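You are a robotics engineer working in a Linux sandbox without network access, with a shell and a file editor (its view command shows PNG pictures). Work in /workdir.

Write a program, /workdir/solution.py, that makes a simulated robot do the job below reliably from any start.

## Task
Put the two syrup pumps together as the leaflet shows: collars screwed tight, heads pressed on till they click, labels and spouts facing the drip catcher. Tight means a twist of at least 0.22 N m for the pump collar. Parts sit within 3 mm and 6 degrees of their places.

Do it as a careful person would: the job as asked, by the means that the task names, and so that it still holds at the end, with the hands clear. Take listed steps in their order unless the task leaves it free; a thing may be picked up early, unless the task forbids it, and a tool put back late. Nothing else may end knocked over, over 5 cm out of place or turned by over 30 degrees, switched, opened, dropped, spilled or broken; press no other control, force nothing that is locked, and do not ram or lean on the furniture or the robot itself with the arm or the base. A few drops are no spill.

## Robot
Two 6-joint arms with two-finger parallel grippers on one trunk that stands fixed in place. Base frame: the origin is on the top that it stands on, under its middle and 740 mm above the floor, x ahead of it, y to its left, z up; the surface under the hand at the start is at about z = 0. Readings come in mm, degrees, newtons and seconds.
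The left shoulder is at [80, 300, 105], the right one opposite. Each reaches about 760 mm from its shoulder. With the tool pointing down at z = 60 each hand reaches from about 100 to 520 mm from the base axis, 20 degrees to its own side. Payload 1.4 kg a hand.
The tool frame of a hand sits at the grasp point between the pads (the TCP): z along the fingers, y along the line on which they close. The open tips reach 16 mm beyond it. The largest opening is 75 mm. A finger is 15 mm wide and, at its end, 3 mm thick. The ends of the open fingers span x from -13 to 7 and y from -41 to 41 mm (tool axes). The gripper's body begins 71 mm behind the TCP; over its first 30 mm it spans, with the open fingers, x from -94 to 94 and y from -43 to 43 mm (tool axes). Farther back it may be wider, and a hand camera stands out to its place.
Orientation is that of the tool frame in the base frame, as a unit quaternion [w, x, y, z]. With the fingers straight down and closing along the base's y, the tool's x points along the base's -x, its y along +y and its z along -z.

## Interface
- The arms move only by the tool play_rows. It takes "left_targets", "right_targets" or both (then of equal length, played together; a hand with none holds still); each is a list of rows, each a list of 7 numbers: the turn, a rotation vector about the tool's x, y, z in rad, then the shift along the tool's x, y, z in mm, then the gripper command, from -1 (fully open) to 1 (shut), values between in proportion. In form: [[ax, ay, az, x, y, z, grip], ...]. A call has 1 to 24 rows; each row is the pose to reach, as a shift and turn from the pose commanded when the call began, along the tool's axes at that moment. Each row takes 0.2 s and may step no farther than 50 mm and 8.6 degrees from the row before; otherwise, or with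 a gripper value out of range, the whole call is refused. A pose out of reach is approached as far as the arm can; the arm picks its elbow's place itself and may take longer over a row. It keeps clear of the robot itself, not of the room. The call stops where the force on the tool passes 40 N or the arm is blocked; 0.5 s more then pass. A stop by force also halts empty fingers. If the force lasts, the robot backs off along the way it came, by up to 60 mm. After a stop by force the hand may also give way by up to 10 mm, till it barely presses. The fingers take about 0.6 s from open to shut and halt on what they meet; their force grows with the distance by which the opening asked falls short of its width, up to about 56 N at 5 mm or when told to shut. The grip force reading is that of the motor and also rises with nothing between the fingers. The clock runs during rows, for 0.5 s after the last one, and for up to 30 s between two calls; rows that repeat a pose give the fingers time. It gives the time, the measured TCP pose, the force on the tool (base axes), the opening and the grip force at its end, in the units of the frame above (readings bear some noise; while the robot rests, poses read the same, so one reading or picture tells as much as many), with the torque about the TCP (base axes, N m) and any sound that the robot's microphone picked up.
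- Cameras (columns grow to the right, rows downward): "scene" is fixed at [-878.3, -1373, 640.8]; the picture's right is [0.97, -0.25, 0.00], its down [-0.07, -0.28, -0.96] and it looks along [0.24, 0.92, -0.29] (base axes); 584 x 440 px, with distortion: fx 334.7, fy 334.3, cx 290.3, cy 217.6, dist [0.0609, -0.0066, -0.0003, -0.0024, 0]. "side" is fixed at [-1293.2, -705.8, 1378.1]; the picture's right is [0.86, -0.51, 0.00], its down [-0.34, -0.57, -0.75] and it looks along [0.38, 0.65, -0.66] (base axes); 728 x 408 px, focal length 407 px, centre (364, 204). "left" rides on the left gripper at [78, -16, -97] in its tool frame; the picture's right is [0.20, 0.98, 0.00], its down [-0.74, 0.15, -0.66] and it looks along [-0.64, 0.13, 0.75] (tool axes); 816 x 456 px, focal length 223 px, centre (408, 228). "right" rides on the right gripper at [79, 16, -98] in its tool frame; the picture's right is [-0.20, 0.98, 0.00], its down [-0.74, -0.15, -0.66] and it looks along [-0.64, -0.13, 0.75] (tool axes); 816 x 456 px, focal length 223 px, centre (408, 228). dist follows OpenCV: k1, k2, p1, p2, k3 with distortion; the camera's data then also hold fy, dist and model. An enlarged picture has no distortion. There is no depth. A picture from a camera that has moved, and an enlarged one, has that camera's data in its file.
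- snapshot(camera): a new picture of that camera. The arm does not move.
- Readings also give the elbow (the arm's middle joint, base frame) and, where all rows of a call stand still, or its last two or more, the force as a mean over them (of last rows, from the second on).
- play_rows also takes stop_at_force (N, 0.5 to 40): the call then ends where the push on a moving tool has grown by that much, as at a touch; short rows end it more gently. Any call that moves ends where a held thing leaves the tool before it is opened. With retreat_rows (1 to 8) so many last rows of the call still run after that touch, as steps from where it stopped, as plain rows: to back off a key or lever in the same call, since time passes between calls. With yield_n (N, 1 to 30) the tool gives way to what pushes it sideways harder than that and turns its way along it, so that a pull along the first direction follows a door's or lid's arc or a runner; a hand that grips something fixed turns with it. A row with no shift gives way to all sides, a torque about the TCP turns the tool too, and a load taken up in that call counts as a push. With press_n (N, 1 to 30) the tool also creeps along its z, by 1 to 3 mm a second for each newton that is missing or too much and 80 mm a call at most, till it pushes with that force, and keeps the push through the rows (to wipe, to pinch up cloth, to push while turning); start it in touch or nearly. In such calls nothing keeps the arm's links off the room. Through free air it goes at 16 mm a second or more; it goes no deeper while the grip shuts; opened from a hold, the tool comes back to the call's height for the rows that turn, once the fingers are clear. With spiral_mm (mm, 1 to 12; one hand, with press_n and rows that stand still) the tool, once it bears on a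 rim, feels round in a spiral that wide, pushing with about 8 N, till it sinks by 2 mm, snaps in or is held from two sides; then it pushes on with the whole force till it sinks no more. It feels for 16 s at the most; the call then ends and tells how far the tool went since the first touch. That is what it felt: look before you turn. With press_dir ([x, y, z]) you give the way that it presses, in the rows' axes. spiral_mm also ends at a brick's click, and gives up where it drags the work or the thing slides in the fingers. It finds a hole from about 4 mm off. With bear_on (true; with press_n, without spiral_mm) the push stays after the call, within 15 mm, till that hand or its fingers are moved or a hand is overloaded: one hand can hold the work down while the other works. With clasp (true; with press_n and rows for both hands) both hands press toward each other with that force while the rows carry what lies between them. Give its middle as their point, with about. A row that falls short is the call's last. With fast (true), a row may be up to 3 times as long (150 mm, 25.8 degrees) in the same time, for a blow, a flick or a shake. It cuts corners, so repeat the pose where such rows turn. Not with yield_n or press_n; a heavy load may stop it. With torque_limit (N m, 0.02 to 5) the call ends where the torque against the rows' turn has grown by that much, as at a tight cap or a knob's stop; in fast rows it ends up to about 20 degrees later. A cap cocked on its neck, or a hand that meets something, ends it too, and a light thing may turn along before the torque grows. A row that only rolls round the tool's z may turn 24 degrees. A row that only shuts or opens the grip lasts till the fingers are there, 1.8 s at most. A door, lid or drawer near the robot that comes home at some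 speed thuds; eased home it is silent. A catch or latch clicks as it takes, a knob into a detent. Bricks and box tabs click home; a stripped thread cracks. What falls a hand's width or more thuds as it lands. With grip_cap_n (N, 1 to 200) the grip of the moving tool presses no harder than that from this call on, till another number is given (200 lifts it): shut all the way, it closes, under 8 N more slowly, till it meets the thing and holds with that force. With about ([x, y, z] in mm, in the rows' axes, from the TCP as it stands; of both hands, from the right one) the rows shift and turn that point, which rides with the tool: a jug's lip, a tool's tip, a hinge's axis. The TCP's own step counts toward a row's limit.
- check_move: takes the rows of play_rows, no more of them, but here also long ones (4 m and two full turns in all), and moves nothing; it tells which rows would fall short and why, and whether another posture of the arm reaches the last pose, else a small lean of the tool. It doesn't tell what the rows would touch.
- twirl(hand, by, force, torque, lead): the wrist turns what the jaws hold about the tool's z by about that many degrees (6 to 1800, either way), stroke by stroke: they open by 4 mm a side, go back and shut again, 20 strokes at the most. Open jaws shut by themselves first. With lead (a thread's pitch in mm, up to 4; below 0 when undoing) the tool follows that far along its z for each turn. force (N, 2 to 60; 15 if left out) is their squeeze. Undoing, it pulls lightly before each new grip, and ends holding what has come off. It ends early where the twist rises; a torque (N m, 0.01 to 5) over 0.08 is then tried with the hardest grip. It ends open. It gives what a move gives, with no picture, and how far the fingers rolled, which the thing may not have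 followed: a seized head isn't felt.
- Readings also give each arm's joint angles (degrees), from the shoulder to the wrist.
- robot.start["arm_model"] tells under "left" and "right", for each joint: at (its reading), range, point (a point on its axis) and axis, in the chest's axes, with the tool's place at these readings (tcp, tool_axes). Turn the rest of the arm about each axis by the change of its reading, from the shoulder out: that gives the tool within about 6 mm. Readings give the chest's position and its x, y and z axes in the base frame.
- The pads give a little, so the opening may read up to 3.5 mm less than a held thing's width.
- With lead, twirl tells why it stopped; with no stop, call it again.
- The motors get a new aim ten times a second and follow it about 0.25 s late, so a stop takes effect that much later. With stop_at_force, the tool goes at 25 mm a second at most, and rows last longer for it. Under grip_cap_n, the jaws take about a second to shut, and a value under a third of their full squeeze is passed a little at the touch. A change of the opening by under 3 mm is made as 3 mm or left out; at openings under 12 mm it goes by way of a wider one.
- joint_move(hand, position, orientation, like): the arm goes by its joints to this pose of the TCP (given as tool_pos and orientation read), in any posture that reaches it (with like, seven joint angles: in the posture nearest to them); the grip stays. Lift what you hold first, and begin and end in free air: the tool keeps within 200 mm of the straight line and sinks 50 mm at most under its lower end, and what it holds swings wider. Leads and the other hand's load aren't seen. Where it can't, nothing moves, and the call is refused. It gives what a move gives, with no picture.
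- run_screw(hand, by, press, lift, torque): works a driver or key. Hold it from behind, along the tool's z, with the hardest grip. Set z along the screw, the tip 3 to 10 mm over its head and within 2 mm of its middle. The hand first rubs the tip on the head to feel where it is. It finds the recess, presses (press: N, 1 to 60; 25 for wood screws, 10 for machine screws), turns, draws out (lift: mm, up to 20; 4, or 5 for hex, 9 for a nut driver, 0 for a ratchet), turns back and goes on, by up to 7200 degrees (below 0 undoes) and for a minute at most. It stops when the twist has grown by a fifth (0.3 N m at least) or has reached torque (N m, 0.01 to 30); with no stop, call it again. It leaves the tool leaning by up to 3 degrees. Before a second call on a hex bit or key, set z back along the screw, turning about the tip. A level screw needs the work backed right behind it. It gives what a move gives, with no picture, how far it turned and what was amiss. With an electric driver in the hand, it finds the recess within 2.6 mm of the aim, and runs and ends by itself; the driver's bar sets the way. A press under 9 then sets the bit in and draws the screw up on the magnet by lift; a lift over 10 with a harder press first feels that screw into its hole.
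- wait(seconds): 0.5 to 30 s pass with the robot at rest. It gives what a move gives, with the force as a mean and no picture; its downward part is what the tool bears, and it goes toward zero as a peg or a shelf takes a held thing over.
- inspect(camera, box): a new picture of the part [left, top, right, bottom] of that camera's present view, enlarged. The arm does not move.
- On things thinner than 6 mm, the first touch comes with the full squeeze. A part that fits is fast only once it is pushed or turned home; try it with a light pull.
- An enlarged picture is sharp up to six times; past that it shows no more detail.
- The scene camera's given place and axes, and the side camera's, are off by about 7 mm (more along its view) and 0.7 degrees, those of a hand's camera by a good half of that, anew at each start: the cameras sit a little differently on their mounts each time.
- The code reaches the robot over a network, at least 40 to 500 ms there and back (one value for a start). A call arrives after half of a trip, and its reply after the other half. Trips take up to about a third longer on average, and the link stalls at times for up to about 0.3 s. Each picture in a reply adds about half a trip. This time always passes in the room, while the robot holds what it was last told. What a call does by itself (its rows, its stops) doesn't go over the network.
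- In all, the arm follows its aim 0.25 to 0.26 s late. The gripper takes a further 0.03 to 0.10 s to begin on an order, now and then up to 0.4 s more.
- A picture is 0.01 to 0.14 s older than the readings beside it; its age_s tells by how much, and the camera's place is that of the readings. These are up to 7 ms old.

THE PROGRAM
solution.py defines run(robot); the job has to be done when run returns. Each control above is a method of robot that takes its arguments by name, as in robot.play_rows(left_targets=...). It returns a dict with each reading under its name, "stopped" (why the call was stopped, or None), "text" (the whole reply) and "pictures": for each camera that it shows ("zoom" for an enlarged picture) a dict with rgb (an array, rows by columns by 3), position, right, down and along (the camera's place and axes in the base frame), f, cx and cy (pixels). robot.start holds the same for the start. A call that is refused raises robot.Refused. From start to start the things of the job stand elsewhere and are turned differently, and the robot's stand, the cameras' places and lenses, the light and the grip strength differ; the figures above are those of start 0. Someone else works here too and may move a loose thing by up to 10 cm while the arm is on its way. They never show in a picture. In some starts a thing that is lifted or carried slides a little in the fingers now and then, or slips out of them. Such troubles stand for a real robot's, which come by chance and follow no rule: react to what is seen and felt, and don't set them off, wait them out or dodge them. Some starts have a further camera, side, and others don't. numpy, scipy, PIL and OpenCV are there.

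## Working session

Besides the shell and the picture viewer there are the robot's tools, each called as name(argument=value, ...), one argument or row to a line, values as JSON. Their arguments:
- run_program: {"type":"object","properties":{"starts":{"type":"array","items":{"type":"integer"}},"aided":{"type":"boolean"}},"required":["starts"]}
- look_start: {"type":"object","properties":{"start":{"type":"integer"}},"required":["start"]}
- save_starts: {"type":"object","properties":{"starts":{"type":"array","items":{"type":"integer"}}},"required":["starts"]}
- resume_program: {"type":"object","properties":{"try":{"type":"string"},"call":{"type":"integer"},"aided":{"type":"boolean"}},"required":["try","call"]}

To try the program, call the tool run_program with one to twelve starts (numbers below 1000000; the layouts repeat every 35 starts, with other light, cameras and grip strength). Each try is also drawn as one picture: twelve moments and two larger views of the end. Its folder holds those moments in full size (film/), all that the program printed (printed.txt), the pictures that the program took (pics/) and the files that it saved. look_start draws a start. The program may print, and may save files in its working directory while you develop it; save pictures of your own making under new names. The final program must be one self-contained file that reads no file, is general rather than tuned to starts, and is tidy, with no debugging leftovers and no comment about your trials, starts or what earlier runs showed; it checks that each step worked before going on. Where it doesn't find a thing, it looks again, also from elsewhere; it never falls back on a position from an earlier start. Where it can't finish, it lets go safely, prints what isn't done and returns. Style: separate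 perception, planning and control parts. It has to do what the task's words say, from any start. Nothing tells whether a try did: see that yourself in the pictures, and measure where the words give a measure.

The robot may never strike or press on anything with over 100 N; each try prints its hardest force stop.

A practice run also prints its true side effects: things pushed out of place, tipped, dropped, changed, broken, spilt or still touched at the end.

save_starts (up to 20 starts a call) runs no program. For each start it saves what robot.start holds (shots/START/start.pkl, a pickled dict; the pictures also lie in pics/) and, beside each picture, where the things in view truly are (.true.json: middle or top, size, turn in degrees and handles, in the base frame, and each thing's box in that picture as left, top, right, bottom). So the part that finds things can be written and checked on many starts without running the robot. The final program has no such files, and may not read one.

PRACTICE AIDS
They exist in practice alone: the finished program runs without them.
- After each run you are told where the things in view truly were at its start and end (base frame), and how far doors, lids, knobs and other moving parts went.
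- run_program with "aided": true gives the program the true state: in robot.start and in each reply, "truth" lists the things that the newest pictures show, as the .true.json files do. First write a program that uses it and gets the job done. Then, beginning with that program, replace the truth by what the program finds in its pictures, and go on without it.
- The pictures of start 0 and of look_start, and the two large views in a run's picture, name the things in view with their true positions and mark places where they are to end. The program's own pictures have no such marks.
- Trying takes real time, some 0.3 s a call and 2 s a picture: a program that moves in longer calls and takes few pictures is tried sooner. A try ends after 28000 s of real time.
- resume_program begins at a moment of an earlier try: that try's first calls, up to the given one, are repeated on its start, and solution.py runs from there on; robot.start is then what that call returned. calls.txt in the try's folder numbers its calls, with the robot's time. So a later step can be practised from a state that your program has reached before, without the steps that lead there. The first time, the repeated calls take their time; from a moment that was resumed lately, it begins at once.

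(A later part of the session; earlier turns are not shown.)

run_program(
  starts=[20,21,22,23,24,182,183,184],
)

```text
start 20: the program ran to its end; ended at 2020 s after 1296 calls; force stops 0; side effects: none; picture: runs/042_start20/film.png
truly, at the start (base frame, mm): syrup stand middle [408.0, 75.0, 24.0], turned -84.0 degrees; drip catcher middle [196.0, 23.0, 9.0], turned -7.0 degrees; brown sugar jar middle [218.0, 323.0, 67.0], turned 92.0 degrees; pump barrel middle [292.0, 484.0, 11.0], turned 93.0 degrees; pump spring middle [431.0, 278.0, 15.0], turned 22.0 degrees; pump plunger middle [295.0, 302.0, 46.0], turned -90.0 degrees; honey jar middle [393.0, -199.0, 67.0], turned 14.0 degrees; pump barrel middle [514.0, -68.0, 11.0], turned 101.0 degrees; pump spring middle [409.0, -57.0, 15.0], turned 117.0 degrees; pump collar middle [449.0, 422.0, 16.0], turned 51.0 degrees; pump head middle [232.0, 124.0, 14.0], turned -47.0 degrees; pump collar middle [69.0, -83.0, 16.0], turned 135.0 degrees; pump head middle [577.0, -161.0, 14.0], turned 124.0 degrees; parts drainer middle [295.0, 330.0, 24.0], turned -90.0 degrees; rice box cover middle [413.0, -450.0, 18.0], turned -90.0 degrees; parts drainer middle [279.0, -192.0, 24.0], turned -93.0 degrees
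truly, at the end (base frame, mm): syrup stand middle [408.0, 74.0, 24.0], turned -84.0 degrees; drip catcher middle [378.0, 72.0, 17.0], turned -84.0 degrees; brown sugar jar middle [434.0, 123.0, 75.0], turned -86.0 degrees; pump barrel middle [443.0, 32.0, 90.0], turned 52.0 degrees; honey jar middle [443.0, 32.0, 75.0], turned -86.0 degrees; pump barrel middle [434.0, 124.0, 90.0], turned 156.0 degrees; pump spring middle [442.0, 31.0, 107.0], turned 81.0 degrees; pump plunger middle [442.0, 32.0, 159.0], turned -29.0 degrees; pump collar middle [434.0, 123.0, 146.0], turned -162.0 degrees; pump head middle [411.0, 121.0, 198.0], turned -84.0 degrees; pump collar middle [443.0, 32.0, 146.0], turned 71.0 degrees; pump head middle [420.0, 29.0, 198.0], turned -84.0 degrees; short divider middle [209.0, -450.0, 24.0], turned -90.0 degrees; short divider middle [245.0, -450.0, 24.0], turned -90.0 degrees; long divider middle [281.0, -450.0, 24.0], turned -90.0 degrees; divider stand middle [245.0, -450.0, 9.0], turned -90.0 degrees
Both pumps are assembled.

start 21: the program ran to its end; ended at 2078 s after 1253 calls; force stops 0; side effects: none; picture: runs/042_start21/film.png
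truly, at the start (base frame, mm): syrup stand middle [412.0, -20.0, 24.0], turned -87.0 degrees; drip catcher middle [187.0, 17.0, 9.0], turned 157.0 degrees; brown sugar jar middle [208.0, 360.0, 67.0], turned 41.0 degrees; pump barrel middle [172.0, 176.0, 11.0], turned 34.0 degrees; pump spring middle [466.0, 288.0, 15.0], turned -107.0 degrees; honey jar middle [597.0, -116.0, 67.0], turned -101.0 degrees; pump barrel middle [561.0, -295.0, 11.0], turned 158.0 degrees; pump collar middle [387.0, 296.0, 16.0], turned 142.0 degrees; pump head middle [360.0, 216.0, 14.0], turned 126.0 degrees; pump collar middle [443.0, -282.0, 16.0], turned -52.0 degrees; pump head middle [426.0, -190.0, 14.0], turned 30.0 degrees; parts drainer middle [295.0, -270.0, 24.0], turned -90.0 degrees; parts drainer middle [295.0, 230.0, 24.0], turned -90.0 degrees; leaflet middle [614.0, 192.0, 133.0], turned -90.0 degrees; rice box cover middle [413.0, -550.0, 18.0], turned -90.0 degrees; long divider middle [281.0, -550.0, 24.0], turned -90.0 degrees
truly, at the end (base frame, mm): syrup stand middle [412.0, -19.0, 24.0], turned -87.0 degrees; drip catcher middle [382.0, -21.0, 17.0], turned 93.0 degrees; brown sugar jar middle [439.0, 28.0, 75.0], turned -88.0 degrees; pump barrel middle [440.0, 28.0, 90.0], turned 94.0 degrees; honey jar middle [444.0, -64.0, 75.0], turned -89.0 degrees; pump barrel middle [444.0, -64.0, 90.0], turned 122.0 degrees; pump spring middle [443.0, -63.0, 107.0], turned 179.0 degrees; pump plunger middle [444.0, -64.0, 159.0], turned -46.0 degrees; pump collar middle [439.0, 28.0, 146.0], turned -21.0 degrees; pump head middle [417.0, 27.0, 198.0], turned -87.0 degrees; pump collar middle [444.0, -64.0, 146.0], turned 153.0 degrees; pump head middle [422.0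, -65.0, 198.0], turned -87.0 degrees; short divider middle [209.0, -550.0, 24.0], turned -90.0 degrees; short divider middle [245.0, -550.0, 24.0], turned -90.0 degrees; long divider middle [281.0, -550.0, 24.0], turned -90.0 degrees
Setback: the honey jar slipped out of the fingers.
Both pumps are assembled.

start 22: the program ran to its end; ended at 1623 s after 1190 calls; force stops 0; side effects: none; picture: runs/042_start22/film.png
truly, at the start (base frame, mm): syrup stand middle [398.0, 249.0, 24.0], turned -88.0 degrees; drip catcher middle [265.0, 255.0, 9.0], turned -93.0 degrees; brown sugar jar middle [185.0, 405.0, 67.0], turned 69.0 degrees; pump barrel middle [114.0, 567.0, 11.0], turned -102.0 degrees; pump spring middle [457.0, 422.0, 15.0], turned -175.0 degrees; pump plunger middle [389.0, 436.0, 46.0], turned -90.0 degrees; honey jar middle [172.0, -11.0, 67.0], turned 56.0 degrees; pump barrel middle [161.0, 118.0, 11.0], turned -20.0 degrees; pump spring middle [439.0, -80.0, 15.0], turned -6.0 degrees; pump plunger middle [295.0, 46.0, 46.0], turned -82.0 degrees; pump collar middle [378.0, 667.0, 16.0], turned -47.0 degrees; pump head middle [182.0, 243.0, 14.0], turned -132.0 degrees; pump collar middle [462.0, 115.0, 16.0], turned 62.0 degrees; pump head middle [408.0, 37.0, 14.0], turned -50.0 degrees; rice box cover middle [413.0, -250.0, 18.0], turned -90.0 degrees; long divider middle [281.0, -250.0, 24.0], turned -90.0 degrees
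truly, at the end (base frame, mm): syrup stand middle [398.0, 249.0, 24.0], turned -88.0 degrees; drip catcher middle [366.0, 248.0, 17.0], turned -89.0 degrees; brown sugar jar middle [426.0, 296.0, 75.0], turned -90.0 degrees; pump barrel middle [429.0, 204.0, 90.0], turned 119.0 degrees; pump spring middle [427.0, 295.0, 107.0], turned 167.0 degrees; pump plunger middle [426.0, 295.0, 159.0], turned -69.0 degrees; honey jar middle [429.0, 204.0, 75.0], turned -90.0 degrees; pump barrel middle [426.0, 295.0, 90.0], turned 71.0 degrees; pump spring middle [429.0, 203.0, 107.0], turned 1.0 degrees; pump plunger middle [429.0, 204.0, 159.0], turned -89.0 degrees; pump collar middle [429.0, 204.0, 146.0], turned 103.0 degrees; pump head middle [404.0, 294.0, 198.0], turned -88.0 degrees; pump collar middle [426.0, 296.0, 146.0], turned -177.0 degrees; pump head middle [406.0, 203.0, 198.0], turned -88.0 degrees
Both pumps are assembled.

start 23: the program ran to its end; ended at 2004 s after 1365 calls; force stops 0; side effects: none; picture: runs/042_start23/film.png
truly, at the start (base frame, mm): syrup stand middle [414.0, -4.0, 24.0], turned 96.0 degrees; drip catcher middle [155.0, 51.0, 9.0], turned 161.0 degrees; brown sugar jar middle [449.0, 241.0, 67.0], turned 16.0 degrees; pump barrel middle [195.0, 252.0, 11.0], turned 24.0 degrees; pump spring middle [365.0, 194.0, 15.0], turned -139.0 degrees; pump plunger middle [295.0, 202.0, 46.0], turned -90.0 degrees; honey jar middle [452.0, -269.0, 67.0], turned -107.0 degrees; pump barrel middle [256.0, -94.0, 11.0], turned 51.0 degrees; pump spring middle [369.0, -152.0, 15.0], turned 19.0 degrees; pump plunger middle [295.0, -247.0, 46.0], turned -89.0 degrees; pump collar middle [451.0, 320.0, 16.0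], turned 74.0 degrees; pump head middle [143.0, -113.0, 14.0], turned -166.0 degrees; pump collar middle [629.0, -98.0, 16.0], turned 155.0 degrees; parts drainer middle [296.0, -275.0, 24.0], turned -89.0 degrees; parts drainer middle [295.0, 230.0, 24.0], turned -90.0 degrees; leaflet middle [604.0, 180.0, 133.0], turned -90.0 degrees
truly, at the end (base frame, mm): syrup stand middle [414.0, -4.0, 24.0], turned 96.0 degrees; drip catcher middle [445.0, -1.0, 17.0], turned 96.0 degrees; brown sugar jar middle [389.0, -52.0, 75.0], turned 95.0 degrees; pump barrel middle [378.0, 39.0, 90.0], turned 97.0 degrees; pump plunger middle [379.0, 39.0, 159.0], turned -96.0 degrees; honey jar middle [379.0, 39.0, 75.0], turned 95.0 degrees; pump barrel middle [388.0, -52.0, 90.0], turned 111.0 degrees; pump plunger middle [389.0, -52.0, 159.0], turned -63.0 degrees; pump collar middle [379.0, 39.0, 146.0], turned 133.0 degrees; pump head middle [411.0, -49.0, 199.0], turned 96.0 degrees; pump collar middle [389.0, -52.0, 146.0], turned 29.0 degrees; pump head middle [401.0, 42.0, 198.0], turned 96.0 degrees; short divider middle [209.0, -550.0, 24.0], turned -90.0 degrees; short divider middle [245.0, -550.0, 24.0], turned -90.0 degrees
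Setback: the label of the honey jar doesn't face the catcher.
Setback: the plunger isn't where it was.
Setback: the head isn't where it was.
Both pumps are assembled.

start 24: the program ran to its end; ended at 2047 s after 1243 calls; force stops 0; side effects: none; picture: runs/042_start24/film.png
truly, at the start (base frame, mm): syrup stand middle [413.0, -15.0, 24.0], turned -94.0 degrees; drip catcher middle [240.0, -73.0, 9.0], turned -153.0 degrees; brown sugar jar middle [413.0, 157.0, 67.0], turned -164.0 degrees; pump barrel middle [162.0, 114.0, 11.0], turned -37.0 degrees; honey jar middle [552.0, -167.0, 67.0], turned 42.0 degrees; pump barrel middle [507.0, -339.0, 11.0], turned 92.0 degrees; pump plunger middle [331.0, -264.0, 46.0], turned -88.0 degrees; pump collar middle [382.0, 310.0, 16.0], turned 51.0 degrees; pump head middle [340.0, 215.0, 14.0], turned -179.0 degrees; pump collar middle [235.0, -355.0, 16.0], turned -49.0 degrees; pump head middle [285.0, 48.0, 14.0], turned 58.0 degrees; parts drainer middle [331.0, -292.0, 24.0], turned -88.0 degrees; parts drainer middle [284.0, 217.0, 24.0], turned -94.0 degrees; leaflet middle [604.0, 195.0, 133.0], turned -91.0 degrees; rice box cover middle [413.0, -550.0, 18.0], turned -90.0 degrees; long divider middle [281.0, -550.0, 24.0], turned -90.0 degrees
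truly, at the end (base frame, mm): syrup stand middle [413.0, -15.0, 24.0], turned -94.0 degrees; drip catcher middle [382.0, -13.0, 17.0], turned -95.0 degrees; brown sugar jar middle [446.0, 29.0, 75.0], turned -96.0 degrees; pump barrel middle [446.0, 29.0, 90.0], turned 49.0 degrees; honey jar middle [439.0, -63.0, 75.0], turned -96.0 degrees; pump barrel middle [439.0, -64.0, 90.0], turned 133.0 degrees; pump plunger middle [439.0, -63.0, 159.0], turned -47.0 degrees; pump collar middle [446.0, 29.0, 146.0], turned -117.0 degrees; pump head middle [416.0, -62.0, 198.0], turned -94.0 degrees; pump collar middle [439.0, -63.0, 146.0], turned 109.0 degrees; pump head middle [424.0, 30.0, 198.0], turned -94.0 degrees; short divider middle [245.0, -550.0, 24.0], turned -90.0 degrees; short divider middle [209.0, -550.0, 24.0], turned -90.0 degrees; long divider middle [281.0, -550.0, 24.0], turned -90.0 degrees; divider stand middle [245.0, -550.0, 9.0], turned -90.0 degrees
Setback: the collar isn't where it was.
Both pumps are assembled.

start 182: the program ran to its end; ended at 1625 s after 1178 calls; force stops 0; side effects: none; picture: runs/042_start182/film.png
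truly, at the start (base frame, mm): syrup stand middle [318.0, 121.0, 24.0], turned 3.0 degrees; drip catcher middle [147.0, 103.0, 9.0], turned -108.0 degrees; brown sugar jar middle [424.0, 516.0, 67.0], turned 58.0 degrees; pump barrel middle [410.0, 394.0, 11.0], turned -151.0 degrees; pump spring middle [467.0, 129.0, 15.0], turned -90.0 degrees; pump plunger middle [295.0, 352.0, 46.0], turned -90.0 degrees; honey jar middle [374.0, -17.0, 67.0], turned 62.0 degrees; pump barrel middle [610.0, -75.0, 11.0], turned -82.0 degrees; pump plunger middle [283.0, -114.0, 46.0], turned -94.0 degrees; pump collar middle [145.0, 320.0, 16.0], turned 12.0 degrees; pump head middle [175.0, 515.0, 14.0], turned -1.0 degrees; pump collar middle [494.0, -217.0, 16.0], turned 145.0 degrees; pump head middle [257.0, -6.0, 14.0], turned -23.0 degrees; rice box cover middle [413.0, -400.0, 18.0], turned -90.0 degrees; parts drainer middle [295.0, 380.0, 24.0], turned -90.0 degrees; long divider middle [281.0, -400.0, 24.0], turned -90.0 degrees
truly, at the end (base frame, mm): syrup stand middle [318.0, 121.0, 24.0], turned 3.0 degrees; drip catcher middle [320.0, 89.0, 17.0], turned -177.0 degrees; brown sugar jar middle [270.0, 149.0, 75.0], turned 1.0 degrees; pump barrel middle [270.0, 149.0, 90.0], turned 76.0 degrees; pump spring middle [270.0, 149.0, 107.0], turned -8.0 degrees; pump plunger middle [270.0, 149.0, 159.0], turned 171.0 degrees; honey jar middle [362.0, 153.0, 75.0], turned 2.0 degrees; pump barrel middle [363.0, 153.0, 90.0], turned 129.0 degrees; pump plunger middle [363.0, 152.0, 159.0], turned -75.0 degrees; pump collar middle [270.0, 149.0, 146.0], turned -17.0 degrees; pump head middle [364.0, 130.0, 198.0], turned 2.0 degrees; pump collar middle [362.0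, 153.0, 146.0], turned 65.0 degrees; pump head middle [271.0, 127.0, 198.0], turned 3.0 degrees; short divider middle [209.0, -400.0, 24.0], turned -90.0 degrees; short divider middle [245.0, -400.0, 24.0], turned -90.0 degrees; long divider middle [281.0, -400.0, 24.0], turned -90.0 degrees
Both pumps are assembled.

start 183: the program ran to its end; ended at 1749 s after 1164 calls; force stops 0; side effects: none; picture: runs/042_start183/film.png
truly, at the start (base frame, mm): syrup stand middle [391.0, 204.0, 24.0], turned -96.0 degrees; drip catcher middle [234.0, 172.0, 9.0], turned 70.0 degrees; brown sugar jar middle [389.0, 465.0, 67.0], turned -141.0 degrees; pump barrel middle [175.0, 494.0, 19.0], turned 118.0 degrees; pump spring middle [378.0, 379.0, 15.0], turned 140.0 degrees; pump plunger middle [225.0, 411.0, 46.0], turned -75.0 degrees; honey jar middle [492.0, 2.0, 67.0], turned 104.0 degrees; pump barrel middle [341.0, -139.0, 15.0], turned -45.0 degrees; pump spring middle [410.0, 45.0, 15.0], turned -160.0 degrees; pump plunger middle [295.0, -42.0, 46.0], turned -90.0 degrees; pump collar middle [394.0, 563.0, 16.0], turned -20.0 degrees; pump head middle [472.0, 501.0, 14.0], turned -11.0 degrees; pump collar middle [545.0, -148.0, 16.0], turned 92.0 degrees; pump head middle [116.0, 33.0, 14.0], turned 116.0 degrees; rice box cover middle [413.0, -350.0, 18.0], turned -90.0 degrees; parts drainer middle [218.0, 438.0, 24.0], turned -75.0 degrees
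truly, at the end (base frame, mm): syrup stand middle [391.0, 204.0, 24.0], turned -97.0 degrees; drip catcher middle [361.0, 207.0, 17.0], turned 83.0 degrees; brown sugar jar middle [426.0, 246.0, 75.0], turned -98.0 degrees; pump barrel middle [426.0, 246.0, 90.0], turned -173.0 degrees; pump spring middle [426.0, 247.0, 107.0], turned -151.0 degrees; pump plunger middle [426.0, 246.0, 159.0], turned 166.0 degrees; honey jar middle [416.0, 155.0, 75.0], turned -98.0 degrees; pump barrel middle [416.0, 155.0, 90.0], turned 32.0 degrees; pump spring middle [415.0, 155.0, 107.0], turned 162.0 degrees; pump plunger middle [416.0, 155.0, 159.0], turned -149.0 degrees; pump collar middle [426.0, 246.0, 146.0], turned 152.0 degrees; pump head middle [404.0, 249.0, 198.0], turned -96.0 degrees; pump collar middle [416.0, 155.0, 146.0], turned -92.0 degrees; pump head middle [394.0, 157.0, 198.0], turned -96.0 degrees; short divider middle [245.0, -350.0, 24.0], turned -90.0 degrees; short divider middle [209.0, -350.0, 24.0], turned -90.0 degrees
Both pumps are assembled.

start 184: the program ran to its end; ended at 1700 s after 1214 calls; force stops 0; side effects: none; picture: runs/042_start184/film.png
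truly, at the start (base frame, mm): syrup stand middle [408.0, 6.0, 24.0], turned -90.0 degrees; drip catcher middle [202.0, -86.0, 9.0], turned -1.0 degrees; brown sugar jar middle [374.0, 172.0, 67.0], turned 90.0 degrees; pump barrel middle [217.0, 44.0, 11.0], turned 82.0 degrees; pump spring middle [94.0, 170.0, 15.0], turned 150.0 degrees; pump plunger middle [286.0, 212.0, 46.0], turned -88.0 degrees; honey jar middle [562.0, -174.0, 67.0], turned 170.0 degrees; pump barrel middle [192.0, -258.0, 11.0], turned -77.0 degrees; pump spring middle [508.0, -398.0, 15.0], turned -87.0 degrees; pump plunger middle [332.0, -250.0, 46.0], turned -103.0 degrees; pump collar middle [238.0, 402.0, 16.0], turned 123.0 degrees; pump head middle [387.0, 316.0, 14.0], turned 109.0 degrees; pump collar middle [472.0, -225.0, 16.0], turned -137.0 degrees; pump head middle [199.0, -169.0, 14.0], turned -123.0 degrees; parts drainer middle [326.0, -278.0, 24.0], turned -103.0 degrees; parts drainer middle [285.0, 240.0, 24.0], turned -88.0 degrees
truly, at the end (base frame, mm): syrup stand middle [408.0, 6.0, 24.0], turned -90.0 degrees; drip catcher middle [377.0, 6.0, 17.0], turned 90.0 degrees; brown sugar jar middle [438.0, 52.0, 75.0], turned -92.0 degrees; pump barrel middle [438.0, 52.0, 90.0], turned 58.0 degrees; pump plunger middle [438.0, 51.0, 159.0], turned -33.0 degrees; honey jar middle [438.0, -40.0, 75.0], turned -92.0 degrees; pump barrel middle [437.0, -40.0, 90.0], turned 61.0 degrees; pump plunger middle [437.0, -40.0, 159.0], turned -74.0 degrees; pump collar middle [438.0, -40.0, 146.0], turned 167.0 degrees; pump head middle [416.0, 51.0, 198.0], turned -90.0 degrees; pump collar middle [438.0, 52.0, 146.0], turned 49.0 degrees; pump head middle [415.0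, -40.0, 198.0], turned -90.0 degrees; short divider middle [245.0, -550.0, 24.0], turned -90.0 degrees; short divider middle [209.0, -550.0, 24.0], turned -90.0 degrees; long divider middle [281.0, -550.0, 24.0], turned -90.0 degrees; divider stand middle [245.0, -550.0, 9.0], turned -90.0 degrees
Both pumps are assembled.
```

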